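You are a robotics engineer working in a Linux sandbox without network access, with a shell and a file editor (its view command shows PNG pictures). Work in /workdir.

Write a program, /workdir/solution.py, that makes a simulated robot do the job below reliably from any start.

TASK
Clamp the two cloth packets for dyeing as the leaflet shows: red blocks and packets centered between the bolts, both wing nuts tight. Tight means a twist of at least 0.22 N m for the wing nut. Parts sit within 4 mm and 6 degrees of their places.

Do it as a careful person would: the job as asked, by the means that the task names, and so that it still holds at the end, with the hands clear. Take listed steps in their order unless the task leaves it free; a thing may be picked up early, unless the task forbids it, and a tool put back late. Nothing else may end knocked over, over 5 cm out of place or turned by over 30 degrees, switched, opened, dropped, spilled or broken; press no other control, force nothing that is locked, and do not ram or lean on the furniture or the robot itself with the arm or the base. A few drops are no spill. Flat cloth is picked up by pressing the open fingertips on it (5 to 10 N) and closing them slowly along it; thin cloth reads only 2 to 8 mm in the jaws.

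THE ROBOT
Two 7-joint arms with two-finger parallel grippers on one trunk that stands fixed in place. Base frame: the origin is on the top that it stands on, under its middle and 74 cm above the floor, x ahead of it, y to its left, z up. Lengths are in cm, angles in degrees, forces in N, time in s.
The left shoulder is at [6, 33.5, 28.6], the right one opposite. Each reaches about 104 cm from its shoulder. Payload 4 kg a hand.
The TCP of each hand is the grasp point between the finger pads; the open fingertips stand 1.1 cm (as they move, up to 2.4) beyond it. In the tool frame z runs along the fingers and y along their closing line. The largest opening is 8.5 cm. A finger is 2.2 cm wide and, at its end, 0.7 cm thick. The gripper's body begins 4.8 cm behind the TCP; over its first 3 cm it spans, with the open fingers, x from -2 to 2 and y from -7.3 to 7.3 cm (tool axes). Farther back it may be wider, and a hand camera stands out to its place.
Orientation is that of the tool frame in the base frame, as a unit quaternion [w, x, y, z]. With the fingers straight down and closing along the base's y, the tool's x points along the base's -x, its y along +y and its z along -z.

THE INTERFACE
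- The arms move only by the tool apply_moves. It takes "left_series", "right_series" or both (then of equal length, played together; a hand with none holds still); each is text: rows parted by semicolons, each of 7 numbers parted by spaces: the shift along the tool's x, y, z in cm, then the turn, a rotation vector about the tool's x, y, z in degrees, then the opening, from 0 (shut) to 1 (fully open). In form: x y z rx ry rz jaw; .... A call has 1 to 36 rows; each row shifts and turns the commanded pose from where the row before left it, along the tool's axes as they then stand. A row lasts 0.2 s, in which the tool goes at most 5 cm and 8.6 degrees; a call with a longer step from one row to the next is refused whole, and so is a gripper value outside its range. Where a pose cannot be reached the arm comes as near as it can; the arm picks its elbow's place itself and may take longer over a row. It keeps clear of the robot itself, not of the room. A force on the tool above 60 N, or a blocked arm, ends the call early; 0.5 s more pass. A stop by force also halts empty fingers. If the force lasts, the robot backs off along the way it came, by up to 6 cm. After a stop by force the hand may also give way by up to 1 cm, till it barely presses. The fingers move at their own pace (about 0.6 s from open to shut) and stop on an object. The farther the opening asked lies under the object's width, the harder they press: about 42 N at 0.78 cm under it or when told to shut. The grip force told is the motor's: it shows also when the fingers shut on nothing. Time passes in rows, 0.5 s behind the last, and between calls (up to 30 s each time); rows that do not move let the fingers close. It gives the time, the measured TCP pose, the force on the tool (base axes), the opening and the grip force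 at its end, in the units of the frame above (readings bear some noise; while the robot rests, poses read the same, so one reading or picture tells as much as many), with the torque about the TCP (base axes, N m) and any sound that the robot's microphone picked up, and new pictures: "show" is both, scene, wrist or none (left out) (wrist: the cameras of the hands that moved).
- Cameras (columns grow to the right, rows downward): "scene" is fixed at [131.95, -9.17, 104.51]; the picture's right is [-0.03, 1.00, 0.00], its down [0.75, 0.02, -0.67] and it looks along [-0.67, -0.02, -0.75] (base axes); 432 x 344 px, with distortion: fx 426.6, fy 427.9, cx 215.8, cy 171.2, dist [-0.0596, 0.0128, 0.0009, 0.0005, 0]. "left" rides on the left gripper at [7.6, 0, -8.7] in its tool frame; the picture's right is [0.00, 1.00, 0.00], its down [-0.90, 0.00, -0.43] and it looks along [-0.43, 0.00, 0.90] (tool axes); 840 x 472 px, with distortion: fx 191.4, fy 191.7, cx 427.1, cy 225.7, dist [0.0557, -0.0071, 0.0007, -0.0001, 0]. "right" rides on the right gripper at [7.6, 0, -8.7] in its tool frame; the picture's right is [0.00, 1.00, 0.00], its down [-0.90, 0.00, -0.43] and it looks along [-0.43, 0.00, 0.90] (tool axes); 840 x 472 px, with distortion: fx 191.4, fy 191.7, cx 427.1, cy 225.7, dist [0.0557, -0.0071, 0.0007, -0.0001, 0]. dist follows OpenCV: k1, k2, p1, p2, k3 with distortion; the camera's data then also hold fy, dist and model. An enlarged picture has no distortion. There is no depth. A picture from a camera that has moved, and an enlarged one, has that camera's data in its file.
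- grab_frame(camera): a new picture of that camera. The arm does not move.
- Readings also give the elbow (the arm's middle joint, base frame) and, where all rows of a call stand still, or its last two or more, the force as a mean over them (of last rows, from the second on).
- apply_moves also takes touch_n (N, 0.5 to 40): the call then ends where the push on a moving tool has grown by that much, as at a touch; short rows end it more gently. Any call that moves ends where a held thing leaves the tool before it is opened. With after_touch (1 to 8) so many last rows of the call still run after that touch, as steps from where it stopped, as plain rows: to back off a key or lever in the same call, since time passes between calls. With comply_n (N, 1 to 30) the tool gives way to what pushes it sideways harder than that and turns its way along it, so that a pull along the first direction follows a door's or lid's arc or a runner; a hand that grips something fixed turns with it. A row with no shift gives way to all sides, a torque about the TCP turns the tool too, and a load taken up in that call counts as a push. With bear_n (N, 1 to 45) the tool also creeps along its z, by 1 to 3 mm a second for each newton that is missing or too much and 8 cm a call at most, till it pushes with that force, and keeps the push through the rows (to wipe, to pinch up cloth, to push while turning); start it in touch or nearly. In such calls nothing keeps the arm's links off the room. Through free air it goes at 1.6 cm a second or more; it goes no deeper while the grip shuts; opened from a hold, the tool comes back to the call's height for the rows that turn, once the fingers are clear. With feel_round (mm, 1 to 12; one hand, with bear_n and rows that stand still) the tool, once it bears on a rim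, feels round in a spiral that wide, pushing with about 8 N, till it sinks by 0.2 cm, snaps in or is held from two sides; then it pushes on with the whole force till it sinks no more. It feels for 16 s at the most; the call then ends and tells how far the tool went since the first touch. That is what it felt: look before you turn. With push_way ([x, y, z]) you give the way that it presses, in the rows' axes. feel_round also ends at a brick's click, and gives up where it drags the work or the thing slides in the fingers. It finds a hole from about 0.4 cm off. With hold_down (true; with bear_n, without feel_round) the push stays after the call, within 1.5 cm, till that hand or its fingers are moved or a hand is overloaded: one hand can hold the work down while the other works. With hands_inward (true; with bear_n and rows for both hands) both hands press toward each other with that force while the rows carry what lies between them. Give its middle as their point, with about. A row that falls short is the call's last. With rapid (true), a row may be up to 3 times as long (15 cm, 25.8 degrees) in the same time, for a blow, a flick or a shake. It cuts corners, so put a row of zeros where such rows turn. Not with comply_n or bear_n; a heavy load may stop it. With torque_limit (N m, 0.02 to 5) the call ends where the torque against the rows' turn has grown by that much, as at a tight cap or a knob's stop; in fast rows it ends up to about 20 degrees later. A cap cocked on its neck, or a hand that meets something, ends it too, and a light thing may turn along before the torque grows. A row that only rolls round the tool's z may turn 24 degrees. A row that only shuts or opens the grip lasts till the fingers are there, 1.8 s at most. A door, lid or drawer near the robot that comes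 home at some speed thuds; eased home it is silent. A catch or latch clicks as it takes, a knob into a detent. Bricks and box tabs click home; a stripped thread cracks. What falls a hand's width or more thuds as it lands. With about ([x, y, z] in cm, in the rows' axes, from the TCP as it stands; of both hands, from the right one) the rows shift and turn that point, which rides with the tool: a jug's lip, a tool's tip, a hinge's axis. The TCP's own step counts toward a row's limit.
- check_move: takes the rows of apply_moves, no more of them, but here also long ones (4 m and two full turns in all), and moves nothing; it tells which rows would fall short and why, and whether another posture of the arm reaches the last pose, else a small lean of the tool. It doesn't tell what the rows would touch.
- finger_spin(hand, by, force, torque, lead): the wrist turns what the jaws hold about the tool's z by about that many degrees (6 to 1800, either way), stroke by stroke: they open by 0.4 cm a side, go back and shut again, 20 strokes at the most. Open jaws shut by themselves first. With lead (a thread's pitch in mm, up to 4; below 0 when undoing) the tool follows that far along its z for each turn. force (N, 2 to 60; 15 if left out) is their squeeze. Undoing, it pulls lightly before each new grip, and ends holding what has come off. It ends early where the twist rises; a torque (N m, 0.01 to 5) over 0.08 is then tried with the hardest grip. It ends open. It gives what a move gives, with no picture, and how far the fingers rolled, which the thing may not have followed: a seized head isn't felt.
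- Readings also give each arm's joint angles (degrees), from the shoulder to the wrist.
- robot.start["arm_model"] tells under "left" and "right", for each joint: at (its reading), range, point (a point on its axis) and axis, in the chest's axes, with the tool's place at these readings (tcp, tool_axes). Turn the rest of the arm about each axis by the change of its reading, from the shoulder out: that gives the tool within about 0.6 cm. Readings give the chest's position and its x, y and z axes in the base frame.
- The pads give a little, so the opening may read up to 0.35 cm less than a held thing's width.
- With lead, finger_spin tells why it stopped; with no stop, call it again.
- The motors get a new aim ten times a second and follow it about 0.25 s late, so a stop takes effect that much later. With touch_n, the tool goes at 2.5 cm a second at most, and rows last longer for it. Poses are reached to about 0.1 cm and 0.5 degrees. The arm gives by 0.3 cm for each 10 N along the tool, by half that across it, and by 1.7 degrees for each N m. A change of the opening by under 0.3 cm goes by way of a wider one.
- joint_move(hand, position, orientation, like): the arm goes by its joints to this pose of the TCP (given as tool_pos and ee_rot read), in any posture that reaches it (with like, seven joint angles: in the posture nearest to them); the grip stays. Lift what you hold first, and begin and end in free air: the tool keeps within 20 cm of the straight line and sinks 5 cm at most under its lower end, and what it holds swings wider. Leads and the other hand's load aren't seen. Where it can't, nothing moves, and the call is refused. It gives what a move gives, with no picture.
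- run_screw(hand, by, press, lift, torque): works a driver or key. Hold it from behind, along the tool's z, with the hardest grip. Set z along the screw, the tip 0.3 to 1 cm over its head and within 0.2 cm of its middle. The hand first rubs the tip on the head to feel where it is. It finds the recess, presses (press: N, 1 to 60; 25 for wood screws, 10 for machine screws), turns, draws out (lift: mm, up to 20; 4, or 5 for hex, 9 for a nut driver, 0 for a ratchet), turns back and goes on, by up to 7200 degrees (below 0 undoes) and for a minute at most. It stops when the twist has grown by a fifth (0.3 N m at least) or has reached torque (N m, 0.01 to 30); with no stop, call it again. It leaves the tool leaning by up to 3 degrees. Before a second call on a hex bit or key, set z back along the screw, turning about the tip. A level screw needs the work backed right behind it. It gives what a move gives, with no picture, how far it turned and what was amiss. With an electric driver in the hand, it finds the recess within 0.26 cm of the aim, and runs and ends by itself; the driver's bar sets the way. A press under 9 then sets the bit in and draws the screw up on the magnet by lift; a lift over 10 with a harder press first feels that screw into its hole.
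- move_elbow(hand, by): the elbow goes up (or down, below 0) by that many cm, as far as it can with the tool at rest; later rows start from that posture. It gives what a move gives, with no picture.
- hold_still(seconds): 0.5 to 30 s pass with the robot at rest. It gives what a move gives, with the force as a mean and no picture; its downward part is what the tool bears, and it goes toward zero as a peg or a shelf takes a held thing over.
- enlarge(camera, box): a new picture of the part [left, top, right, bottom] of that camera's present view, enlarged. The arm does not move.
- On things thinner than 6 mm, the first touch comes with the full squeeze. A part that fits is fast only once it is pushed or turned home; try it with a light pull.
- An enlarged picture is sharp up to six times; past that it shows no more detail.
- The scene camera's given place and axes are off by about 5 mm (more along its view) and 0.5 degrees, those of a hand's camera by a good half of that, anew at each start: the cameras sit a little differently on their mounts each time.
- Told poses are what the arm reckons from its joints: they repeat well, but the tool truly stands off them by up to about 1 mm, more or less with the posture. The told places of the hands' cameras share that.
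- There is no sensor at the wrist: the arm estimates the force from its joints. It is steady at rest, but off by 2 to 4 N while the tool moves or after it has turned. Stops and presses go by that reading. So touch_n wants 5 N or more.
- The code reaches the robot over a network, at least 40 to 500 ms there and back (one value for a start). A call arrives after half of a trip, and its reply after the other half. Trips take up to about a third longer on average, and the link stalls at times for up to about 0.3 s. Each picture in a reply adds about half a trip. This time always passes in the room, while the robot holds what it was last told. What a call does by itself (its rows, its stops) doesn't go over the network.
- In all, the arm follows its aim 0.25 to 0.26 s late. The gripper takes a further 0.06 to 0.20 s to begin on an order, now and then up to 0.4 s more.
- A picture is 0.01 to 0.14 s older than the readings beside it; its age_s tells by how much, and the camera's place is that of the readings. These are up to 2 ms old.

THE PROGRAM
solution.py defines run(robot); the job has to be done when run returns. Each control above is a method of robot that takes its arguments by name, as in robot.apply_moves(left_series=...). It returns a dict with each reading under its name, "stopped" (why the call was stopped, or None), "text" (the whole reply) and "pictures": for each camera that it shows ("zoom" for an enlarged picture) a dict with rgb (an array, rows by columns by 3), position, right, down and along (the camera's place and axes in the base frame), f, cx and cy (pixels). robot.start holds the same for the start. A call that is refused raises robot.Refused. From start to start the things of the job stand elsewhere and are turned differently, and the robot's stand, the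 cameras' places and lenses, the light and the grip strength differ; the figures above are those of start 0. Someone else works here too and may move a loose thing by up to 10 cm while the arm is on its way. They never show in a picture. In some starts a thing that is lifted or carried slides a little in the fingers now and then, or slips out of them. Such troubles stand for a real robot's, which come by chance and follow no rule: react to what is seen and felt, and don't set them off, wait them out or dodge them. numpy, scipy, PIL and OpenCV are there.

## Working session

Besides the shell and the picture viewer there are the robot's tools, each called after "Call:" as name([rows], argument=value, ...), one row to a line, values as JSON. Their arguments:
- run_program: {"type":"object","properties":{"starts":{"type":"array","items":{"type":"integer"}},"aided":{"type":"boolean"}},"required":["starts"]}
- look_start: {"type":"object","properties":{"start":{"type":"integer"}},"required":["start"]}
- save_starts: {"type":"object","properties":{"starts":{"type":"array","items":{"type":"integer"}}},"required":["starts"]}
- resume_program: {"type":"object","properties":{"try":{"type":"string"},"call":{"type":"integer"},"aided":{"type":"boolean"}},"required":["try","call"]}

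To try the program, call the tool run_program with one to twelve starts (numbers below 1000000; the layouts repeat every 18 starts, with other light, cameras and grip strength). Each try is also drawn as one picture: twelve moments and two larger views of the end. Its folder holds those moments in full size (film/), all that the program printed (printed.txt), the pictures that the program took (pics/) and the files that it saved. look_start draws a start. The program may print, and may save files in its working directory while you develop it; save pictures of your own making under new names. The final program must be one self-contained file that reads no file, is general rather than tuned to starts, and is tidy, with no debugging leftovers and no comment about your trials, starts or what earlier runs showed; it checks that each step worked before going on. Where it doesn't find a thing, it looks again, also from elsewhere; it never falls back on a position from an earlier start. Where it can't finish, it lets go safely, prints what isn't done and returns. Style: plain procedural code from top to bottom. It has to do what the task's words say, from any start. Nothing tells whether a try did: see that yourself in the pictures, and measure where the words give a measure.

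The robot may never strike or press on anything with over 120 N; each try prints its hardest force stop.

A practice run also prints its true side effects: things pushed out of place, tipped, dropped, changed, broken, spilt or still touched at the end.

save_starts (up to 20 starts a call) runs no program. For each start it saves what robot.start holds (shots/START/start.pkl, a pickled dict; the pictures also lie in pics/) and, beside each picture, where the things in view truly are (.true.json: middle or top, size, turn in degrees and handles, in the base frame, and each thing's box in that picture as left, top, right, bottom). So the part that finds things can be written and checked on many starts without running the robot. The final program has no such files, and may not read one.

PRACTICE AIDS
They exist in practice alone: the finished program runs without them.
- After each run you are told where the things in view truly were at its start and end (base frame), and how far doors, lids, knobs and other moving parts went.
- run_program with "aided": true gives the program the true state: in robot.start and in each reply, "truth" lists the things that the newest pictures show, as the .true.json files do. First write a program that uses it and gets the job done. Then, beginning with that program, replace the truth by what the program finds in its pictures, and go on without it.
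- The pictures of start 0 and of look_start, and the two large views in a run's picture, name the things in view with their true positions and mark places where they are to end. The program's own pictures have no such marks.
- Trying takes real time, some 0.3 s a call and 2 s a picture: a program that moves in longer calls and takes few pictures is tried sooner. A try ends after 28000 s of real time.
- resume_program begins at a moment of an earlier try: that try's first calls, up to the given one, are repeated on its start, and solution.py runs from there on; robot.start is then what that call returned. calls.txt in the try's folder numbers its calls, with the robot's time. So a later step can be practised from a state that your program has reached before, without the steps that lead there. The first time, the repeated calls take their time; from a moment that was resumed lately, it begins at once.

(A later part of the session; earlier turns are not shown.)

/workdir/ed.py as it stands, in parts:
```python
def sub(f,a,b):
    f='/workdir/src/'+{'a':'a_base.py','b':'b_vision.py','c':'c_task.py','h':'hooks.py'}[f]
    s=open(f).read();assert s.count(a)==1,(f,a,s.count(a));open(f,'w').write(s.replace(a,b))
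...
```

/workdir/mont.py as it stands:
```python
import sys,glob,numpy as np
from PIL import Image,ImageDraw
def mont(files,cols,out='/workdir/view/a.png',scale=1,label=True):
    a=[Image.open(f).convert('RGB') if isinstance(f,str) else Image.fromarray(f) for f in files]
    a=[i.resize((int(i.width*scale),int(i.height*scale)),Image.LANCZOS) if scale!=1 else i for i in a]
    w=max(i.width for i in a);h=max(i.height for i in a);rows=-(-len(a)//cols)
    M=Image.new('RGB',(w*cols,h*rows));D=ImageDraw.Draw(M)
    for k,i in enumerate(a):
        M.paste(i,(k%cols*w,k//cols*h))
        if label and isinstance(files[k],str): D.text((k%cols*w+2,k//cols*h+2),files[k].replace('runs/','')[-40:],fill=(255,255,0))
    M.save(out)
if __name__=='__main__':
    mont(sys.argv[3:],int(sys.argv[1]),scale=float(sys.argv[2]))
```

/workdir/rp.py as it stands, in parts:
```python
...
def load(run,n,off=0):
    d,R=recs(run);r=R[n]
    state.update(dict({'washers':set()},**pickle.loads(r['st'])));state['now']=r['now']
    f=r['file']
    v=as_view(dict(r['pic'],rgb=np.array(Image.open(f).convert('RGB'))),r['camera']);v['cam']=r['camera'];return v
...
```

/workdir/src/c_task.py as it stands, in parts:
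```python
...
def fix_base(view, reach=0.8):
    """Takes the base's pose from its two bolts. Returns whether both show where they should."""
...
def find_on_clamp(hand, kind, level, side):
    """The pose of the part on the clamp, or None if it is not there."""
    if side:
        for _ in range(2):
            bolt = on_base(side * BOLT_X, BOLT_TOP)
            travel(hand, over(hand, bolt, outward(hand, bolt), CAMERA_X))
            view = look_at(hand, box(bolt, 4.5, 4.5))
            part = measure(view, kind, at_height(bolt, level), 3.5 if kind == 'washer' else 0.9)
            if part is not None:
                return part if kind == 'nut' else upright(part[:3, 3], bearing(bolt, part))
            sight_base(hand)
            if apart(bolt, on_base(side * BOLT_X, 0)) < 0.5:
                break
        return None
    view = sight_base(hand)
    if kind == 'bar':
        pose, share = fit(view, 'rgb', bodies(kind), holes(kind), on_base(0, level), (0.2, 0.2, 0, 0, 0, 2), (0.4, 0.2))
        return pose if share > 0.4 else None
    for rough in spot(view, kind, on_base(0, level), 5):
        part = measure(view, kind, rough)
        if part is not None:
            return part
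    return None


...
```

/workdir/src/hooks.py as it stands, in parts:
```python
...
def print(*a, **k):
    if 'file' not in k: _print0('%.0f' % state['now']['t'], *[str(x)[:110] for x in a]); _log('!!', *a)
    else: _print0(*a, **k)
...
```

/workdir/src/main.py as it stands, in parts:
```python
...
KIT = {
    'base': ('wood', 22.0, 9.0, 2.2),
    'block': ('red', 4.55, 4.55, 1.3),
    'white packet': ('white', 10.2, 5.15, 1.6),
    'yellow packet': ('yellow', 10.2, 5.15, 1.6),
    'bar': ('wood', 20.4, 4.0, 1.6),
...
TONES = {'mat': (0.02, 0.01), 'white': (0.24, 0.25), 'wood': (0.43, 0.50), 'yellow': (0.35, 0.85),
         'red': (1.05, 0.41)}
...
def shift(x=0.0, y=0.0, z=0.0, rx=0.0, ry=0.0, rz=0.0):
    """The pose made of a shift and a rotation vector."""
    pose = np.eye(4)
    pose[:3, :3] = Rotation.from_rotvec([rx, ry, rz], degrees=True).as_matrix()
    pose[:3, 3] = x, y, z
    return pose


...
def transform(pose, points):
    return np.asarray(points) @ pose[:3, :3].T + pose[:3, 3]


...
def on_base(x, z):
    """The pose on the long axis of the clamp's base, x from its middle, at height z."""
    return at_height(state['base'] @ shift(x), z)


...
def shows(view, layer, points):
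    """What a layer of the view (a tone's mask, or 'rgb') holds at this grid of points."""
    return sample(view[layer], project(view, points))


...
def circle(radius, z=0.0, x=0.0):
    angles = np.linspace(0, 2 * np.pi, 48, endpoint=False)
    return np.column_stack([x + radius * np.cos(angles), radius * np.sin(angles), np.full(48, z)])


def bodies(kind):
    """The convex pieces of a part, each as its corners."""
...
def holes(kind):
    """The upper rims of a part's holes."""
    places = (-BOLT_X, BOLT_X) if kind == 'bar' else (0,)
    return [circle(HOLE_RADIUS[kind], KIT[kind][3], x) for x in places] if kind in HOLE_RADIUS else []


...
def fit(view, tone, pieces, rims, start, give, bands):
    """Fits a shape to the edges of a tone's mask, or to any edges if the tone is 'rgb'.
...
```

```bash
cd /workdir && sed -n 430,830p src/c_task.py; cat src/hooks.py; cat dev/x6.py
```

```text
    """
    held = state['held'][1]
    place = free_place(hand)
    tipping = held[0, 0] > 0
    wing_tips = shift(*transform(held, [0.45, 0, 0.6]))

    def leaning(turn, lean):
        return place @ shift(z=1.8, rz=turn) @ shift(ry=lean) @ FINGERS_DOWN @ np.linalg.inv(wing_tips)

    def cost(pose):
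        wrist = pose @ shift(z=-WRIST_TO_TCP)
        cramped = max(0, 38 - apart(wrist, upright(state['shoulder'][hand]))) + max(0, across(hand, wrist[:3, 3]) - 42)
        short = max(0, 8 - spare_reach(hand, pose), 3 - spare_reach(hand, at_height(pose, CRUISE)))
        return 20 * max(0, 3 - clearance(pose, 6)) + cramped + 5 * short + abs(abs(swing(hand, pose)) - 70) / 15

    turn = min(range(0, 360, 10), key=lambda turn: cost(leaning(turn, -LEAN_AFTER if tipping else LEAN_BEFORE)))
    pose = leaning(turn, -LEAN_AFTER) if tipping else leaning(turn + 180, 0)
    move(hand, straightened(state['aim'][hand], CRUISE), stride=3)
    travel(hand, straightened(pose, CRUISE))
    move(hand, at_height(pose, CRUISE), stride=3)
    raise_elbow(hand)
    move(hand, shift(z=2) @ pose, stride=3)
    lower(hand, 3.5, 6, stride=0.15)
    release(hand, KIT['fallen nut'][2] + 2)
    away = state['aim'][hand] @ shift(z=-3)
    move(hand, away, at_height(away, CRUISE), straightened(pose, CRUISE), stride=3)
    return place


def let_go():
    """Frees the working hand after a mishap and lifts it clear. Returns where it laid a part."""
    laid = None
    for hand in sorted(state['working']):
        if state['held'] and opening(hand) > 0.5:
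            laid = set_down(hand)
        elif state['jaw'][hand] < 2.2:
            release(hand, opening(hand) + 1.5)
        state['held'] = None
        move(hand, way_up(hand, CRUISE))
    return laid


def carry(hand, goal, side):
    """Takes the held part low to the clamp's side, and from there no higher than needed to the goal."""
    def free(poses):
        return list(itertools.takewhile(lambda pose: clearance(pose, opening(hand)) > 0.9, poses))

    corner = state['aim'][hand]
    x, y, _ = between(state['base'], corner)[:3, 3]
    if abs(x) > 12 or abs(y) > 6:
        beside = goal.copy()
        beside[:3, 3] = *transform(state['base'], [side * BOLT_X, np.sign(y) * 10.5, 0])[:2], corner[2, 3]
        corner = ([corner] + free(line(hand, corner, within_reach(hand, beside), 2)))[-1]
    for z in np.arange(max(goal[2, 3], corner[2, 3]), CRUISE + 2):
        raised = [within_reach(hand, at_height(pose, z)) for pose in (corner, goal)]
        way = line(hand, *raised, 1.5)
        if len(free(way)) == len(way):
            break
    move(hand, corner, *raised, goal, stride=3)


def seat(hand, held, goal):
    """Lowers the held part onto the goal from just over whatever it has to pass."""
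    kind = state['held'][0]
    start = at_height(goal, BOLT_TOP + 0.6 if kind in HOLE_RADIUS else goal[2, 3] + 1.4) @ np.linalg.inv(held)
    move(hand, shift(z=0.6) @ start, start, stride=2)
    for _ in range(2):
        settle(hand, start, 0.045 if kind in HOLE_RADIUS else 0.07)
        lower(hand, (tool(hand) @ held)[2, 3] - goal[2, 3] + 0.6, 8 if kind == 'bar' else 6)
        if (tool(hand) @ held)[2, 3] < goal[2, 3] + 0.6:
            return
        move(hand, start, stride=1)
    raise RuntimeError('the %s does not go down to its place' % kind)


def offer(hand, kind, level, side):
    """Carries the held part to where the camera sees both it and a bolt.

    Returns the heading that the part is to have on the clamp, and the side of that bolt.
    """
    away = outward(hand, on_base(side * BOLT_X, level))
    if side:
        angle, near, aside = away + (125 + FLAT_ANGLE) * (kind == 'nut'), side, shift(-4, 1.5 * (kind == 'nut'))
    else:
        angle = away + wrap(heading(state['base']) - away, 180)
        near = 1 if abs(wrap(angle - heading(state['base']))) < 90 else -1
        aside = shift(y=4 * near * np.sign(between(state['base'], tool(hand))[1, 3]) * (kind == 'bar'))
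    waiting = upright(on_base(side * BOLT_X, BOLT_TOP + 1.2 if kind in HOLE_RADIUS else level + 2)[:3, 3], angle)
    carry(hand, within_reach(hand, waiting @ aside @ np.linalg.inv(state['held'][1])), side)
    return angle, near


def put_on(hand, kind, level, side):
    """Brings the held part to its place on the clamp and lets go once it rests there."""
    _, length, width, height = KIT[kind]
    angle, near = offer(hand, kind, level, side)
    pose = tool(hand) @ state['held'][1]
    view = look_at(hand, np.vstack([box(pose, max(length / 2, 2) + 0.8, width / 2 + 0.6, -0.5, height + 1),
                                    box(on_base(near * BOLT_X, BOLT_TOP), 1.3, 1.3)]))
    pose = measure_held(view, kind, pose) if abs(opening(hand) - width) < 0.3 else None
    if pose is None:
        raise RuntimeError('the %s has shifted in the fingers' % kind)
    held = between(tool(hand), pose)
    state['held'] = (kind, held)
    if tilt(held) > {'nut': 6, 'washer': 40}.get(kind, 15):
        raise RuntimeError('the %s sits askew in the fingers' % kind)
    if not fix_bolt(view, near):
        raise RuntimeError('the bolt is no longer where it was')
    if tilt(held) < 3 or side:
        held = shift(*held[:3, 3]) @ FINGERS_DOWN @ shift(rz=heading(FINGERS_DOWN @ held))

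    goal = upright(on_base(side * BOLT_X, level)[:3, 3], angle)
    if kind == 'nut':
        start_nut(hand, held, goal)
    else:
        seat(hand, held, goal)
        release(hand, width + 1.4)


def in_place(kind, part, goal):
    turned = kind not in ROUND and abs(wrap(heading(part) - heading(goal), 180)) > 3
    return not turned and apart(part, goal) < {'washer': 0.35, 'nut': 0.5}.get(kind, 0.22)


def install(kind, level, side, carried=False):
    """Fetches one part and puts it in its place, till a look at the clamp shows it there."""
    guess, offered, troubled, misses = None, False, False, 0
    for _ in range(20):
        try:
            if troubled:
                guess, troubled = let_go(), False
            goal, shape, part, view = on_base(side * BOLT_X, level), kind, None, None
            if carried:
                hand = best_hand(goal, goal)
                part = find_on_clamp(hand, kind, level, side)
                goal, carried = on_base(side * BOLT_X, level), False
            if part is None:
                if kind == 'bar' and offered:
                    install(*UNDER_BAR, carried=True)
                hand, shape, part, view = find_loose(kind, goal, guess)
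            elif in_place(kind, part, goal):
                return
            if misses >= 2 and view is not None and kind != 'washer':
                misses = 0
                guess = push_clear(hand, shape, part)
                continue
            if kind == 'bar':
                sight_base(hand)
            misses += 1
            held = pick(hand, shape, part, view)
            misses = 0
            askew = (tilt(held) > 2 and kind != 'washer') or opening(hand) > KIT[kind][2] + 0.15
            if shape == 'fallen nut':
                guess = stand_up(hand)
            elif askew or spare_reach(hand, at_height(goal, CRUISE) @ FINGERS_DOWN) < 0:
                guess = set_down(hand)
            else:
                carried, offered, guess = True, True, None
                put_on(hand, kind, level, side)
        except (RuntimeError, state['robot'].Refused) as trouble:
            print('Trying again:', trouble)
            troubled = True
    raise RuntimeError('the %s could not be put in its place' % kind)


# ---------------------------------------------------------------- the wing nuts

def rolls(pose, angle, stride, width):
    """A course that rolls the hand about its own axis; above 0 it screws a nut down."""
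    turns = np.linspace(0, angle, int(abs(angle) / stride - 1e-6) + 2)[1:]
    return [(pose @ shift(rz=turn), width) for turn in turns]


def round_nut(nut, angle):
    """The tool pose with this heading that has the fingers at the hub of the nut."""
    return upright(nut[:3, 3] + [0, 0, 0.4 + tip_depth(KIT['nut'][2])], angle) @ FINGERS_DOWN


def start_nut(hand, held, goal):
    """Lets the held nut slip onto its bolt and pushes the wings round, so that the thread takes it.

    In a firm grip the nut would jolt the loose clamp as it meets the bolt, and shift the stack.
    """
    start = at_height(goal, BOLT_TOP + 0.35) @ np.linalg.inv(held)
    move(hand, shift(z=0.6) @ start, start, stride=2)
    settle(hand, start, 0.06)
    release(hand, NUT_AJAR)
    grasp = round_nut(goal, heading(start))
    if play(hand, [(grasp, NUT_AJAR)] * 2 + rolls(grasp, 250, 12.5, NUT_AJAR)):
        raise RuntimeError('the nut does not start on its bolt')
    release(hand, NUT_OPENING)


def reach_nut(hand, side):
    """Brings the open hand round the nut on this bolt."""
    rough = on_base(side * BOLT_X, state['nuts'][side])
    travel(hand, over(hand, rough, outward(hand, rough), CAMERA_X))
    above = look_at(hand, box(rough, 3, 3, 1, 1))
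    nut = measure(above, 'nut', rough)
    if nut is None:
        raise RuntimeError('a nut does not show on its bolt')
    middle = outward(hand, nut) + 20
    angle = middle + wrap(heading(nut) - FLAT_ANGLE - middle, 180)
    travel(hand, over(hand, nut, angle, 0, CRUISE - 1), NUT_OPENING)

    # The rays from two places meet at the bore. Its height only checks the count of the turns.
    bore = nut @ shift(z=KIT['nut'][3])
    aside = look_at(hand, box(bore, 2, 2))
    second = find_circle(aside, bore, HOLE_RADIUS['nut'], 0.6)
    if second is None:
        raise RuntimeError('a nut does not show on its bolt')
    eyes = [view['pose'][:3, 3] for view in (above, aside)]
    rays = [found[:3, 3] - eye for found, eye in zip((bore, second), eyes)]
    shares = np.linalg.lstsq(np.column_stack([rays[0], -rays[1]]), eyes[1] - eyes[0], rcond=None)[0]
    x, y, z = (eyes[0] + shares[0] * rays[0] + eyes[1] + shares[1] * rays[1]) / 2 - [0, 0, KIT['nut'][3]]
    if abs(z - state['nuts'][side]) > 0.22:
        state['nuts'][side] = np.clip(z, NUT_LOW, BOLT_TOP)
    state['base'] = shift(*[x, y] - rough[:2, 3]) @ state['base']

    grasp = round_nut(upright([x, y, state['nuts'][side]]), angle)
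    settle(hand, at_height(grasp, CRUISE - 1), 0.1)
    if lower(hand, tool(hand)[2, 3] - grasp[2, 3], 8, stride=0.4) and tool(hand)[2, 3] > grasp[2, 3] + 0.3:
        raise RuntimeError('the fingers met something beside a nut')
    settle(hand, grasp, 0.07)


def grip_nut(hand, width):
    """Shuts the fingers round the nut's hub to this width, half a turn further back if the wrist has run out."""
    aim, course = state['aim'][hand], []
    if swing(hand, aim) < -75:
        course = [(aim, NUT_OPENING)] + rolls(aim, -180, 22.5, NUT_OPENING)
        aim = course[-1][0]
        course.append((aim, NUT_OPENING))
    if play(hand, course + [(aim, width)]) or not 1.2 < opening(hand) < max(width, KIT['nut'][2]) + 0.4:
        raise RuntimeError('the fingers did not close well on a nut')


def run_down(side):
    """Spins the nut down till it is just over its washer, counting the turns.

    The fingers stay ajar and only push the wings round; a firm grip would drag the loose clamp about.
    """
    bolt = on_base(side * BOLT_X, BOLT_TOP)
    hand = best_hand(bolt, bolt)
    for _ in range(4):
        reach_nut(hand, side)
        angle = (state['nuts'][side] - NUT_LOW) / PITCH * 360
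        if angle < 10:
            return
        while angle > 5:
            grip_nut(hand, NUT_AJAR)
            aim = state['aim'][hand]
            stroke = min(angle, swing(hand, aim) + 90)
            lowered = aim @ shift(z=PITCH * stroke / 360)
            if play(hand, [(lowered, NUT_AJAR)] + rolls(lowered, stroke, 20, NUT_AJAR)):
                raise RuntimeError('a nut does not turn freely')
            state['nuts'][side] -= PITCH * stroke / 360
            angle -= stroke
        release(hand, NUT_OPENING)
    raise RuntimeError('a nut does not run down its bolt')


def torque(hand):
    """The torque about the vertical that the tool bears at rest."""
    return np.mean([call('hold_still', seconds=0.5)[hand + '_wrist_torque'][2] for _ in range(2)])


def hold_base(hand, side):
    """Presses the loose base down at one end. The hand leans away from the bar and from the other arm."""
    sight_base(hand)
    end, nut = on_base(side * 9.8, BASE_TOP + 0.7), on_base(-side * BOLT_X, 0)
    end = end @ shift(rz=90 if between(state['mat'], end)[1, 1] < 0 else -90)
    far, near = (end @ shift(way * 3.8) @ shift(ry=lean) @ shift(-way * 1.1, 0, tip_depth(0)) @ FINGERS_DOWN
                 for way, lean in ((1, 20), (-1, -35)))
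    shoulder = upright(state['shoulder'][hand])
    pose = far if apart(end, shoulder) < apart(nut, shoulder) and spare_reach(hand, far) > 2 else near
    travel(hand, pose @ shift(z=-3), 0)
    move(hand, pose, stride=1.5)
    lower(hand, 1.2, 6, stride=0.2)
    downward = [round(float(value), 3) for value in -tool(hand)[2, :3]]
    play(hand, [(state['aim'][hand], 0)] * 5, bear_n=12, push_way=downward, hold_down=True)
    if abs(tool(hand)[2, 3] - pose[2, 3] + 0.7) > 0.45:
        raise RuntimeError('the fingers do not rest on the base')


def turn_nut(hand, side, most):
    """Turns the nut in steps, by this angle at the most. Returns whether it is tight.

    The torque reading drifts as the wrist turns, so the twist is taken from how far the reading
    falls when the fingers open.
    """
    reach_nut(hand, side)
    step = 15
    while step > 0:
        grip_nut(hand, 0)
        stopped = play(hand, rolls(state['aim'][hand], step, 2.5, 0), torque_limit=TWIST_LIMIT)
        held = torque(hand)
        set_opening(hand, NUT_OPENING)
        twist = held - torque(hand)
        if twist > (TWIST / 2 if stopped else TWIST):
            return True
        most -= step
        step = min(most, 10 if stopped else 20 if twist > 0.15 else 35)
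    return False


def tighten(side, most):
    """Turns one nut while the other hand holds the base. Returns whether it is tight."""
    hand, helper = HANDS if on_base(side, 0)[1, 3] > state['base'][1, 3] else HANDS[::-1]
    try:
        hold_base(helper, -side)
        state['working'].discard(helper)
        return turn_nut(hand, side, most)
    finally:
        state['working'].add(helper)
        move(helper, shift(z=0.8) @ state['aim'][helper] @ shift(z=-3), stride=1.5)
        let_go()


def keep_trying(step, *arguments):
    """Does a step at the clamp; after a mishap it finds the clamp anew and repeats the step."""
    for _ in range(3):
        try:
            return step(*arguments)
        except (RuntimeError, state['robot'].Refused) as trouble:
            print('Trying again:', trouble)
            let_go()
            sight_base(best_hand(state['base'], state['base']))
    return step(*arguments)


def tighten_both():
    """Turns the nuts in turn till one after the other proves tight.

    Neither may run far ahead: a tilted bar squeezes the upper block out of its place.
    """
    other_tight = False
    for index, side in enumerate((-1, 1) * 8):
        tight = keep_trying(tighten, side, 120 if index else 60)
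        if tight and other_tight:
            return
        other_tight = tight
    raise RuntimeError('the nuts do not come tight')


# ---------------------------------------------------------------- the job

def set_up(robot):
    """Fills the state from the robot's first readings."""
    start = robot.start
    state.clear()
    state.update(robot=robot, now=dict(start), working=set(HANDS), held=None, base=None, mat=None, top=BASE_TOP,
                 washers=set(), nuts={}, aim={}, jaw={}, shoulder={}, wrist_way={}, lens={}, mount={}, mat_tone={})
    for hand in HANDS:
        arm = start['arm_model'][hand]
        state['shoulder'][hand] = np.add(start['chest position'], np.dot(arm['point'][1], start['chest axes']))
        state['wrist_way'][hand] = -np.sign(np.dot(arm['axis'][6], arm['tool_axes'][2]))
        state['aim'][hand], state['jaw'][hand], state['mount'][hand] = tool(hand), FULL_OPENING, np.eye(4)
        view = as_view(start['pictures'][hand], hand)
        state['lens'][hand] = dict(view, in_tool=between(tool(hand), view['told']))


def run(robot):
    """Stacks the parts in the leaflet's order, tightens the nuts and takes the hands clear."""
    set_up(robot)
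    to_do = [kind for kind, _, _ in STEPS] + ['tightening the nuts']
    try:
        for hand in HANDS:
            park(hand)
        find_base()
        find_mat()
        for kind, level, side in STEPS:
            install(kind, level, side)
            state['top'] = max(state['top'], level + KIT[kind][3])
            if kind == 'washer':
                state['washers'].add(side)
            if kind == 'nut':
                state['nuts'][side] = NUT_STARTED
                keep_trying(run_down, side)
            to_do.pop(0)
        tighten_both()
        print('Done: the packets are clamped and both wing nuts are tight.')
    except (RuntimeError, LookupError, robot.Refused) as trouble:
        print('Gave up: %s. Not done: %s.' % (trouble, ', '.join(to_do)))
    try:
        let_go()
        for hand in sorted(state['working']):
            park(hand)
    except (RuntimeError, robot.Refused) as trouble:
        print('The hands could not be taken clear:', trouble)


# ======== development hooks (not in the final program)
import pickle as _pk, time as _time, traceback as _tb
_LOG = open('log.txt', 'w')
_REC = []
np.set_printoptions(precision=2, suppress=True, linewidth=200)
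def _log(*a):
    print('%6.1f' % state.get('now', {}).get('t', 0), *a, file=_LOG, flush=True)
def _fmt(v):
    if isinstance(v, np.ndarray) and v.shape == (4, 4):
        if v[2, 2] < 0: n = numbers(v @ FINGERS_DOWN); return 'D[%.2f %.2f %.2f|h%.1f t%.1f]' % (*v[:3, 3], heading(v), tilt(v))
        return '[%.2f %.2f %.2f|h%.1f t%.1f]' % (*v[:3, 3], heading(v), tilt(v))
    if isinstance(v, dict): return 'view%s' % v.get('n', '')
    if isinstance(v, (list, tuple)): return '(' + ' '.join(_fmt(x) for x in v) + ')'
    if isinstance(v, np.ndarray) and v.size > 8: return 'arr'
    if isinstance(v, float): return '%.2f' % v
    return str(v)
_NAMES = {'block': 'resist block', 'white packet': 'cloth packet', 'yellow packet': 'cloth packet', 'bar': 'clamp bar', 'washer': 'steel washer', 'nut': 'wing nut', 'fallen nut': 'wing nut', 'base': 'clamp base'}
def _true(kind, near):
    T = [t for t in state['now'].get('truth') or [] if t['name'] == _NAMES[kind]]
    if not T or near is None: return ''
    t = min(T, key=lambda t: np.linalg.norm(np.array(t['centre']) - near[:3, 3]))
    return 'TRUE %s y%s t%s z%s' % (t['centre'], t['yaw'], t['tilt'], t['foot_top_z'][0])
_N = [0]
_call0 = call
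_prev = {}
def call(name, **a):
    r = _call0(name, **a); _N[0] += 1
    for h in HANDS:
        if h + '_series' in a:
            _log('   #%d' % _N[0], h[0], len(a[h + '_series'].split(';')), {k: v for k, v in a.items() if 'series' not in k} or '', _fmt(tool(h)), 'w', r[h + '_grip_width'], 'F', r[h + '_force'], 'Tz', r[h + '_wrist_torque'][2], 'J', ' '.join('%.0f' % j for j in r[h + '_joint angles']), (r['stopped'] or '')[:150],
                 [l for l in r['text'].split('\n') if not l.startswith(('left', 'right', 'chest', 't:', 'stopped'))] or '')
    if name == 'move_elbow': _log('   #%d ELBOW' % _N[0], a['hand'], _fmt(tool(a['hand'])), r[a['hand'] + '_joint angles'], r[a['hand'] + '_elbow'], r['stopped'], [l for l in r['text'].split('\n') if not l.startswith(('left', 'right', 'chest', 't:', 'stopped'))] or '')
    if name == 'joint_move': _log('   #%d JOINT' % _N[0], a['hand'], _fmt(tool(a['hand'])), r[a['hand'] + '_joint angles'], r['stopped'])
    if r.get('truth'):
        s = sorted((t['name'][-6:], *t['centre'], t.get('yaw'), t.get('tilt')) for t in r['truth'] if t['name'] in _NAMES.values())
        ch = [x for x in s if x not in _prev]
        _prev.update({x: 1 for x in s})
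        if ch: _log('        truth', ' '.join('%s(%s %s %s y%s t%s)' % x for x in ch))
    return r
_as_view0 = as_view
def as_view(picture, camera):
    v = _as_view0(picture, camera); v['n'] = _N[0]
    _REC.append(dict(n=_N[0], camera=camera, pic={k: x for k, x in picture.items() if k != 'rgb'}, now={k: x for k, x in state['now'].items() if k not in ('pictures', 'text', 'arm_model')},
                     st=_pk.dumps({k: state[k] for k in ('base', 'mat', 'top', 'nuts', 'washers', 'held', 'mount', 'mat_tone', 'shoulder')})))
    return v
def _wrap(name):
    f = globals()[name]
    def g(*a, **k):
        t0 = _time.process_time()
        if name in ('install', 'run_down', 'tighten', 'set_down', 'put_on', 'let_go', 'calibrate', 'park'): _log('==', name, _fmt(a))
        r = f(*a, **k)
        x = ''
        if name == 'measure': x = _true(a[1], r if r is not None else a[2])
        if name == 'measure_held': x = 'cm' + ('d ' + str(numbers(between(a[2], r))) if r is not None else '') + ' ' + _true(a[1], a[2])
        if name in ('fix_base', 'fix_bolt', 'calibrate', 'sight_bolt'): x = _fmt(state['base']) + ' ' + _true('base', state['base'])
        if name == 'reach_nut': x = str(state['nuts'])
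        if name == 'find_mat': x = _fmt(state['mat'])
        if name == 'calibrate': x += str(numbers(state['mount'][a[0]]))
        if name == 'fit':
            if a[2]: _log('      fit', a[1], 'share %.2f' % r[1])
        elif name == 'find_circle': _log('      circle', _fmt(a[0]), a[2], _fmt(r))
        else: _log(name, _fmt(a), '->', _fmt(r), x, 'c%.1f' % (_time.process_time() - t0))
        return r
    globals()[name] = g
for _n in 'push_clear still_there free_place install run_down tighten set_down stand_up put_on let_go calibrate measure measure_held fix_base fix_bolt find_mat fit find_circle spot plan_grasp pick reach_nut torque hold_base turn_nut find_on_clamp'.split(): _wrap(_n)
_print0 = print
def print(*a, **k):
    if 'file' not in k: _print0('%.0f' % state['now']['t'], *[str(x)[:110] for x in a]); _log('!!', *a)
    else: _print0(*a, **k)
_run0 = run
def run(robot):
    try: _run0(robot)
    except Exception:
        _log(_tb.format_exc()); _print0(_tb.format_exc()[-400:])
    _pk.dump(_REC, open('rec.pkl', 'wb'))
import random as _r
def truth(kind, near):
    T=[t for t in state['now']['truth'] if t['name']==_NAMES[kind]]
    return min(T, key=lambda t: np.linalg.norm(np.array(t['centre'])-near[:3,3])) if T else None
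def rel(t):
    if t is None: return 'unseen'
    p=transform(np.linalg.inv(at_height(state['base'],0)),t['centre'])
    return '(%.1f %.1f z%.1f y%.0f t%s)'%(*p,wrap(t['yaw']-heading(state['base']),180),t['tilt'])
_pc=push_clear
def push_clear(hand,kind,part):
    a=truth(kind,part); r=_pc(hand,kind,part); look(hand)
    _print0(' push',kind,rel(a),'->',rel(truth(kind,r)),'by %.0f'%apart(r,part))
    return r
_carry=carry
_done=set()
_inst=install
_cur=[None]
def install(kind,level,side,carried=False):
    _cur[0]=(kind,level,side); return _inst(kind,level,side,carried)
_play=play
def carry(hand,goal,side):
    global play
    if _cur[0] in _done: return _carry(hand,goal,side)
    _done.add(_cur[0]); kind=state['held'][0]
    def cut(h,course,**o):
        global play
        play=_play
        P=[p for p,_ in course]
        near=[i for i,p in enumerate(P) if (np.abs(between(state['base'],p)[:2,3])<[18,11.5]).all()]
        i=_r.choice(near)
        _play(h,course[:i+1]); at=tool(h)@state['held'][1]
        set_opening(h,8.5 if KIT[kind][1]>3 else 5); state['held']=None; call('hold_still',seconds=1); look(h)
        p=between(at_height(state['base'],0),at)[:3,3]
        _print0('DROP %s from (%.1f %.1f %.1f) to'%(kind,*p),rel(truth(kind,at)))
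        raise RuntimeError('dropped')
    play=cut
    return _carry(hand,goal,side)
_pr=print
_last=[None]
def print(*a,**k):
    if 'file' in k: return _pr(*a,**k)
    _log('!!',*a)
    s=' '.join(str(x) for x in a).replace('Trying again: the ','  ')[:60]
    if 'dropped' not in s and s!=_last[0]: _print0(s)
    _last[0]=s
def tighten_both(): pass
def run_down(side): pass
```

```bash
cd /workdir && for s in 602 603 604 606; do echo == $s; grep -n "find_on_clamp\|DROP\|== install\|!!" runs/045_start$s/log.txt | cut -c1-170 | awk '/bar/,0' | head -24; done; cat pic.py rp.py ed.py
```

```text
== 602
358: 281.7 == install (bar 9.10 0 False)
435: 372.3 !! Trying again: dropped
444: 377.3 find_on_clamp (left bar 9.10 0) -> [51.40 -5.00 9.10|h90.0 t0.0]  c0.2
446: 377.3 == install (washer 10.70 1 False)
470: 396.5 !! Trying again: dropped
477: 399.6 find_on_clamp (left washer 10.70 1) -> [50.62 -0.37 10.70|h-105.8 t0.0]  c0.2
483: 403.1 !! Trying again: the washer is no longer where it was
539: 446.3 !! Trying again: the washer does not go down to its place
559: 460.6 find_on_clamp (left washer 10.70 1) -> [54.17 3.42 10.70|h18.2 t0.0]  c0.2
566: 463.7 !! Trying again: the washer is no longer where it was
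587: 479.8 !! Trying again: the fingers did not close well on the washer
628: 509.3 find_on_clamp (left washer 10.70 1) -> [54.12 3.45 10.70|h18.3 t0.0]  c0.2
634: 512.4 !! Trying again: the washer is no longer where it was
655: 528.5 !! Trying again: the fingers did not close well on the washer
674: 543.6 !! Trying again: the fingers did not close well on the washer
696: 559.4 !! Trying again: the washer does not come free
717: 574.6 !! Trying again: the washer does not come free
738: 590.3 !! Trying again: the washer does not come free
784: 624.7 find_on_clamp (left washer 10.70 1) -> None  c0.3
821: 681.9 !! Gave up: no washer is to be found. Not done: washer, washer, nut, nut, tightening the nuts.
== 603
442: 313.1 == install (bar 9.10 0 False)
507: 377.4 !! Trying again: dropped
516: 382.3 find_on_clamp (left bar 9.10 0) -> [46.80 2.61 9.10|h44.9 t0.0]  c0.2
518: 382.3 == install (washer 10.70 1 False)
543: 401.4 !! Trying again: dropped
550: 404.5 find_on_clamp (left washer 10.70 1) -> [52.10 10.36 10.70|h102.9 t0.0]  c0.2
556: 407.2 !! Trying again: the washer is no longer where it was
572: 417.6 !! Trying again: the fingers met something beside the washer
587: 427.8 !! Trying again: the fingers met something beside the washer
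602: 436.2 !! Trying again: the fingers met something beside the washer
617: 444.6 !! Trying again: the fingers met something beside the washer
632: 453.3 !! Trying again: the fingers met something beside the washer
647: 463.4 !! Trying again: the fingers met something beside the washer
662: 471.5 !! Trying again: the fingers met something beside the washer
677: 480.0 !! Trying again: the fingers met something beside the washer
692: 490.3 !! Trying again: the fingers met something beside the washer
707: 498.7 !! Trying again: the fingers met something beside the washer
722: 507.3 !! Trying again: the fingers met something beside the washer
737: 515.8 !! Trying again: the fingers met something beside the washer
752: 525.7 !! Trying again: the fingers met something beside the washer
767: 535.8 !! Trying again: the fingers met something beside the washer
784: 546.5 !! Trying again: the fingers met something beside the washer
799: 554.8 !! Trying again: the fingers met something beside the washer
814: 563.1 !! Trying again: the fingers met something beside the washer
== 604
391: 312.6 == install (bar 9.10 0 False)
420: 340.5 !! Trying again: dropped
429: 346.6 find_on_clamp (right bar 9.10 0) -> [51.40 -4.91 9.10|h90.0 t0.0]  c0.2
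431: 346.6 == install (washer 10.70 1 False)
455: 370.3 !! Trying again: dropped
462: 374.0 find_on_clamp (right washer 10.70 1) -> [53.27 3.97 10.70|h26.1 t0.0]  c0.2
468: 376.4 !! Trying again: the washer is no longer where it was
513: 417.4 find_on_clamp (left washer 10.70 1) -> [49.73 4.11 10.70|h149.3 t0.0]  c0.2
519: 419.5 !! Trying again: the washer is no longer where it was
549: 452.1 !! Trying again: the fingers did not close well on the washer
593: 498.2 find_on_clamp (left washer 10.70 1) -> [49.73 4.27 10.70|h144.8 t0.0]  c0.2
599: 500.5 !! Trying again: the washer is no longer where it was
637: 564.1 !! Gave up: no washer is to be found. Not done: washer, washer, nut, nut, tightening the nuts.
== 606
469: 374.9 == install (bar 9.10 0 False)
497: 402.5 !! Trying again: dropped
506: 407.2 find_on_clamp (right bar 9.10 0) -> [46.83 2.52 9.10|h44.6 t0.0]  c0.3
508: 407.2 == install (washer 10.70 1 False)
534: 436.4 !! Trying again: dropped
541: 439.1 find_on_clamp (left washer 10.70 1) -> [51.86 10.31 10.70|h110.4 t0.0]  c0.2
547: 441.9 !! Trying again: the washer is no longer where it was
588: 472.8 find_on_clamp (left washer 10.70 1) -> [52.02 10.27 10.70|h109.9 t0.0]  c0.1
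594: 475.6 !! Trying again: the washer is no longer where it was
631: 532.5 !! Gave up: no washer is to be found. Not done: washer, washer, nut, nut, tightening the nuts.
"""pic.py RUN COLS SCALE N... : montage of the pictures of these logged calls"""
import sys,glob,pickle
from mont import mont
def files(run):
    d=glob.glob('/workdir/runs/'+run+'*')[0]
    R=[r for r in pickle.load(open(d+'/rec.pkl','rb')) if r['n']>0]
    F=[f for f in sorted(glob.glob(d+'/pics/*.png'),key=lambda f:int(f.split('/')[-1].split('_')[0])) if not f.split('/')[-1].startswith('000')]
    assert len(R)==len(F),(len(R),len(F))
    return {r['n']:f for r,f in zip(R,F)}
if __name__=='__main__':
    F=files(sys.argv[1]); mont([F[int(n)] for n in sys.argv[4:]],int(sys.argv[2]),scale=float(sys.argv[3]))
import sys,pickle,json,glob,os;sys.path.insert(0,'/workdir/src')
import main;from main import *
from PIL import Image
import mont
np.set_printoptions(precision=2,suppress=True,linewidth=200)
N={'block': 'resist block', 'white packet': 'cloth packet', 'yellow packet': 'cloth packet', 'bar': 'clamp bar', 'washer': 'steel washer', 'nut': 'wing nut', 'base': 'clamp base'}
_c={}
def recs(run):
    if run not in _c:
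        d=glob.glob(f'/workdir/runs/{run}*')[0];R=pickle.load(open(d+'/rec.pkl','rb'))
        F=sorted(glob.glob(d+'/pics/*.json'),key=lambda f:int(os.path.basename(f).split('_')[0]));F=[f for f in F if 'true' not in f and not os.path.basename(f).startswith('000')]
        R=[r for r in R if r['n']];assert len(R)==len(F),(len(R),len(F))
        for r,f in zip(R,F): r['file']=f[:-4]+'png'
        _c[run]=(d,{r['n']:r for r in R})
    return _c[run]
def load(run,n,off=0):
    d,R=recs(run);r=R[n]
    state.update(dict({'washers':set()},**pickle.loads(r['st'])));state['now']=r['now']
    f=r['file']
    v=as_view(dict(r['pic'],rgb=np.array(Image.open(f).convert('RGB'))),r['camera']);v['cam']=r['camera'];return v
COL={'mat':(0,0,255),'white':(255,255,255),'wood':(160,90,30),'yellow':(255,255,0),'red':(255,0,0)}
def labels(v):
    return np.uint8(np.clip(sum(v[k][...,None]*np.array(c) for k,c in COL.items()),0,255))
def draw(v,pose,kind,img=None,col=(0,255,0)):
    img=np.uint8(v['rgb']).copy() if img is None else img
    P,_=outline(v,pose,bodies(kind),holes(kind))
    for x,y in project(v,transform(pose,P)): cv2.circle(img,(int(x*8),int(y*8)),10,col,-1,cv2.LINE_AA,3)
    return img
def true(kind,near):
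    T=[t for t in state['now'].get('truth') or [] if t['name']==N[kind]]
    return min(T,key=lambda t:np.linalg.norm(np.array(t['centre'])-near[:3,3])) if T else None
def sub(f,a,b):
    f='/workdir/src/'+{'a':'a_base.py','b':'b_vision.py','c':'c_task.py','h':'hooks.py'}[f]
    s=open(f).read();assert s.count(a)==1,(f,a,s.count(a));open(f,'w').write(s.replace(a,b))
def fn(f,name,new):
    import re
    f='/workdir/src/'+{'a':'a_base.py','b':'b_vision.py','c':'c_task.py','h':'hooks.py'}[f]
    s=open(f).read();m=re.search(r'^def %s\(.*?(?=^\n\n(?:def |# -)|\Z)'%name,s,re.S|re.M);assert m,name
    new=new.strip('\n')
    open(f,'w').write(s[:m.start()]+(new+'\n' if new else '')+s[m.end()+(0 if new else 2):])
```

```bash
cd /workdir && sed -n 433,446p runs/045_start602/log.txt | cut -c1-220; cat > t14.py <<'E'
from rp import *
import re
rows=[]
for d in sorted(glob.glob('runs/04[1345]_start*')+glob.glob('runs/034_start*')):
    if not os.path.exists(d+'/log.txt'): continue
    L=open(d+'/log.txt').read().split('\n')
    run=os.path.basename(d)
    for i,l in enumerate(L):
        if 'find_on_clamp (' in l and ' bar ' in l:
            for j in range(i,0,-1):
                m=re.search(r'fix_base \(view(\d+)',L[j])
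                if m: break
            n=int(m.group(1))
            try: v=load(run,n)
            except Exception as e: print(run,'err',e); continue
            fix_base(v)
            pose, share = fit(v, 'rgb', bodies('bar'), holes('bar'), on_base(0, 9.1), (0.2, 0.2, 0, 0, 0, 2), (0.4, 0.2))
            x,y=np.meshgrid(np.linspace(-4.5,4.5,31),np.linspace(-1.5,1.5,11))
            P=transform(on_base(0,10.7),np.dstack([x,y,0*x]))
            print(run,n,'share %.2f'%share,' '.join('%s %.2f'%(k,shows(v,k,P).mean()) for k in TONES), l.split('->')[1][:40])
E
python3 t14.py
```

```text
 370.6    #199 l 2  D[62.11 -5.04 7.31|h-89.8 t0.4] w 8.51 F [-1.1, 0.2, 0.4] Tz -0.21 J 26 66 -28 43 26 75 45  
 370.6         truth mp bar(62.1 -5.0 1.9 y-90.0 t0)
 372.3 !! Trying again: dropped
 372.3 == let_go ()
 374.1    #202 l 3  D[62.06 -5.05 18.10|h-89.8 t0.5] w 8.51 F [0.3, -1.4, -0.4] Tz -0.15 J 27 61 -28 32 24 89 48  
 374.1 let_go () -> None  c0.0
 377.3    #203 l 13  D[46.55 -5.04 18.02|h0.0 t0.5] w 8.51 F [-0.2, 0.2, 0.5] Tz -0.1 J 36 40 -13 74 9 67 -49  
 377.3       circle view204 0.31 [51.56 2.95 11.80|h90.0 t0.0]
 377.3       circle view204 0.31 [51.57 -13.03 11.80|h90.0 t0.0]
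 377.3 fix_base (view204) -> True [51.56 -5.04 1.10|h90.0 t0.0] TRUE [51.5, -5.0, 6.4] y90.0 t0 z1.1 c0.1
 377.3       fit rgb share 0.43
 377.3 find_on_clamp (left bar 9.10 0) -> [51.40 -5.00 9.10|h90.0 t0.0]  c0.2
 377.3 install (bar 9.10 0 False) -> None  c15.9
 377.3 == install (washer 10.70 1 False)
034_start400 146 share 0.57 mat 0.00 white 0.00 wood 1.00 yellow 0.00 red 0.00  [51.56 -4.95 9.10|h89.9 t0.0]  c0.2
034_start401 130 share 0.73 mat 0.00 white 0.00 wood 1.00 yellow 0.00 red 0.00  [53.97 -16.57 9.10|h135.1 t0.0]  c0.2
034_start402 110 share 0.73 mat 0.00 white 0.00 wood 1.00 yellow 0.00 red 0.00  [47.06 2.50 9.10|h44.4 t0.0]  c0.2
034_start403 108 share 0.72 mat 0.00 white 0.00 wood 1.00 yellow 0.00 red 0.00  [51.59 -4.99 9.10|h90.0 t0.0]  c0.2
034_start404 142 share 0.75 mat 0.00 white 0.00 wood 1.00 yellow 0.00 red 0.00  [51.60 -5.10 9.10|h89.7 t0.0]  c0.1
034_start405 112 share 0.69 mat 0.00 white 0.00 wood 1.00 yellow 0.00 red 0.00  [46.97 2.69 9.10|h45.0 t0.0]  c0.2
034_start406 107 share 0.76 mat 0.00 white 0.00 wood 1.00 yellow 0.00 red 0.00  [51.68 -5.02 9.10|h89.9 t0.0]  c0.2
034_start407 107 share 0.71 mat 0.00 white 0.00 wood 1.00 yellow 0.00 red 0.00  [46.61 0.14 9.10|h90.1 t0.0]  c0.2
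034_start408 112 share 0.69 mat 0.00 white 0.00 wood 1.00 yellow 0.00 red 0.00  [46.97 2.62 9.10|h45.4 t0.0]  c0.2
034_start409 105 share 0.62 mat 0.00 white 0.00 wood 1.00 yellow 0.00 red 0.00  [47.04 2.43 9.10|h45.1 t0.0]  c0.2
034_start410 110 share 0.69 mat 0.00 white 0.00 wood 1.00 yellow 0.00 red 0.00  [47.04 2.52 9.10|h44.8 t0.0]  c0.2
034_start411 109 share 0.34 mat 0.00 white 0.00 wood 0.10 yellow 0.53 red 0.38  None  c0.2
034_start411 131 share 0.69 mat 0.00 white 0.00 wood 1.00 yellow 0.00 red 0.00  [46.95 2.65 9.10|h45.6 t0.0]  c0.2
041_start412 130 share 0.54 mat 0.00 white 0.00 wood 1.00 yellow 0.00 red 0.00  [54.23 -16.67 9.10|h135.1 t0.0]  c0.2
041_start413 114 share 0.61 mat 0.00 white 0.00 wood 1.00 yellow 0.00 red 0.00  [43.54 -0.95 9.10|h45.2 t0.0]  c0.3
041_start414 105 share 0.59 mat 0.00 white 0.00 wood 1.00 yellow 0.00 red 0.00  [43.52 -0.98 9.10|h45.2 t0.0]  c0.2
041_start415 111 share 0.61 mat 0.00 white 0.00 wood 1.00 yellow 0.00 red 0.00  [47.05 2.43 9.10|h45.1 t0.0]  c0.3
041_start416 111 share 0.62 mat 0.00 white 0.00 wood 1.00 yellow 0.00 red 0.00  [51.39 -4.79 9.10|h89.4 t0.0]  c0.2
041_start417 107 share 0.64 mat 0.00 white 0.00 wood 1.00 yellow 0.00 red 0.00  [46.57 -10.00 9.10|h89.8 t0.0]  c0.3
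041_start420 111 share 0.68 mat 0.00 white 0.00 wood 1.00 yellow 0.00 red 0.00  [47.04 2.57 9.10|h45.4 t0.0]  c0.3
041_start421 109 share 0.64 mat 0.00 white 0.00 wood 1.00 yellow 0.00 red 0.00  [51.66 -5.01 9.10|h90.1 t0.0]  c0.2
041_start424 106 share 0.59 mat 0.00 white 0.00 wood 1.00 yellow 0.00 red 0.00  [51.45 -4.99 9.10|h89.8 t0.0]  c0.3
041_start427 116 share 0.64 mat 0.00 white 0.00 wood 1.00 yellow 0.00 red 0.00  [47.02 2.56 9.10|h45.0 t0.0]  c0.2
041_start429 109 share 0.67 mat 0.00 white 0.00 wood 1.00 yellow 0.00 red 0.00  [47.02 2.53 9.10|h45.2 t0.0]  c0.3
041_start431 108 share 0.71 mat 0.00 white 0.00 wood 1.00 yellow 0.00 red 0.00  [43.55 -1.02 9.10|h45.1 t0.0]  c0.2
044_start515 133 share 0.67 mat 0.00 white 0.00 wood 1.00 yellow 0.00 red 0.00  [46.44 0.07 9.10|h89.8 t0.0]  c0.3
045_start602 204 share 0.43 mat 0.00 white 0.00 wood 0.08 yellow 0.53 red 0.39  [51.40 -5.00 9.10|h90.0 t0.0]  c0.2
045_start603 225 share 0.40 mat 0.00 white 0.00 wood 0.07 yellow 0.55 red 0.38  [46.80 2.61 9.10|h44.9 t0.0]  c0.2
045_start604 184 share 0.53 mat 0.00 white 0.00 wood 0.10 yellow 0.52 red 0.38  [51.40 -4.91 9.10|h90.0 t0.0]  c0.2
045_start605 237 share 0.33 mat 0.00 white 0.00 wood 0.07 yellow 0.54 red 0.39  None  c0.2
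045_start605 262 share 0.73 mat 0.00 white 0.00 wood 1.00 yellow 0.00 red 0.00  [47.30 -0.15 9.10|h89.9 t0.0]  c0.2
045_start606 226 share 0.44 mat 0.00 white 0.00 wood 0.07 yellow 0.55 red 0.38  [46.83 2.52 9.10|h44.6 t0.0]  c0.3
045_start607 214 share 0.34 mat 0.00 white 0.00 wood 0.17 yellow 0.44 red 0.39  None  c0.2
045_start607 235 share 0.59 mat 0.00 white 0.00 wood 1.00 yellow 0.00 red 0.00  [46.70 2.84 9.10|h43.1 t0.0]  c0.2
```

```bash
cd /workdir && cat > e.py <<'E'
from ed import *
sub('c',"""        return pose if share > 0.4 else None
    for rough in spot""","""        middle = [transform(pose @ shift(x), circle(1.5, KIT[kind][3])) for x in (-3, 0, 3)]
        return pose if share > 0.4 and shows(view, 'wood', middle).mean() > 0.7 else None
    for rough in spot""")
E
python3 e.py; grep -l "" runs/*/printed.txt | wc -l; grep -H "a move was stopped" runs/*/printed.txt | cut -c1-200 | grep -v "^runs/045" | head -40
```

```text
110
runs/016_start11/printed.txt:54 Trying again: a move was stopped: stopped in row 15 (right hand): the held thing left the tool; the commanded pose is now th
runs/017_start0/printed.txt:186 Trying again: a move was stopped: stopped in row 3 (right hand): the held thing left the tool; the commanded pose is now the
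runs/017_start0/printed.txt:242 Trying again: a move was stopped: stopped in row 3 (right hand): the arm was blocked; the commanded pose is now the measured
runs/017_start4/printed.txt:275 Trying again: a move was stopped: stopped in row 3 (right hand): the arm was blocked; the commanded pose is now the measured
runs/025_start370/printed.txt:188 Trying again: a move was stopped: stopped in row 9 (right hand): the held thing left the tool; the commanded pose is now the
runs/025_start371/printed.txt:472 Trying again: a move was stopped: stopped in row 2 (left hand): the held thing left the tool; the commanded pose is now the 
runs/030_start371/printed.txt:600 Trying again: a move was stopped: stopped in row 2 (left hand): the held thing left the tool; the commanded pose is now the 
runs/032_start371/printed.txt:506 Trying again: a move was stopped: stopped in row 4 (left hand): the held thing left the tool; the commanded pose is now the 
runs/032_start371/printed.txt:527 Trying again: a move was stopped: stopped in row 2 (left hand): the held thing left the tool; the commanded pose is now the 
runs/041_start416/printed.txt:348 Trying again: a move was stopped: stopped in row 7 (left hand): the held thing left the tool; the commanded pose is now the 
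runs/041_start416/printed.txt:380 Trying again: a move was stopped: stopped in row 6 (left hand): the held thing left the tool; the commanded pose is now the 
runs/042_start416/printed.txt:5 0 FAIL a move was stopped: stopped in row 4 (left hand): the held thing left the tool; 
runs/043_start504/printed.txt:Trying again: a move was stopped: stopped in row 3 (left hand): the held thing left the tool; the commanded pose is now the measured one
runs/043_start515/printed.txt:Trying again: a move was stopped: stopped in row 8 (right hand): the held thing left the tool; the commanded pose is now the measured one
```

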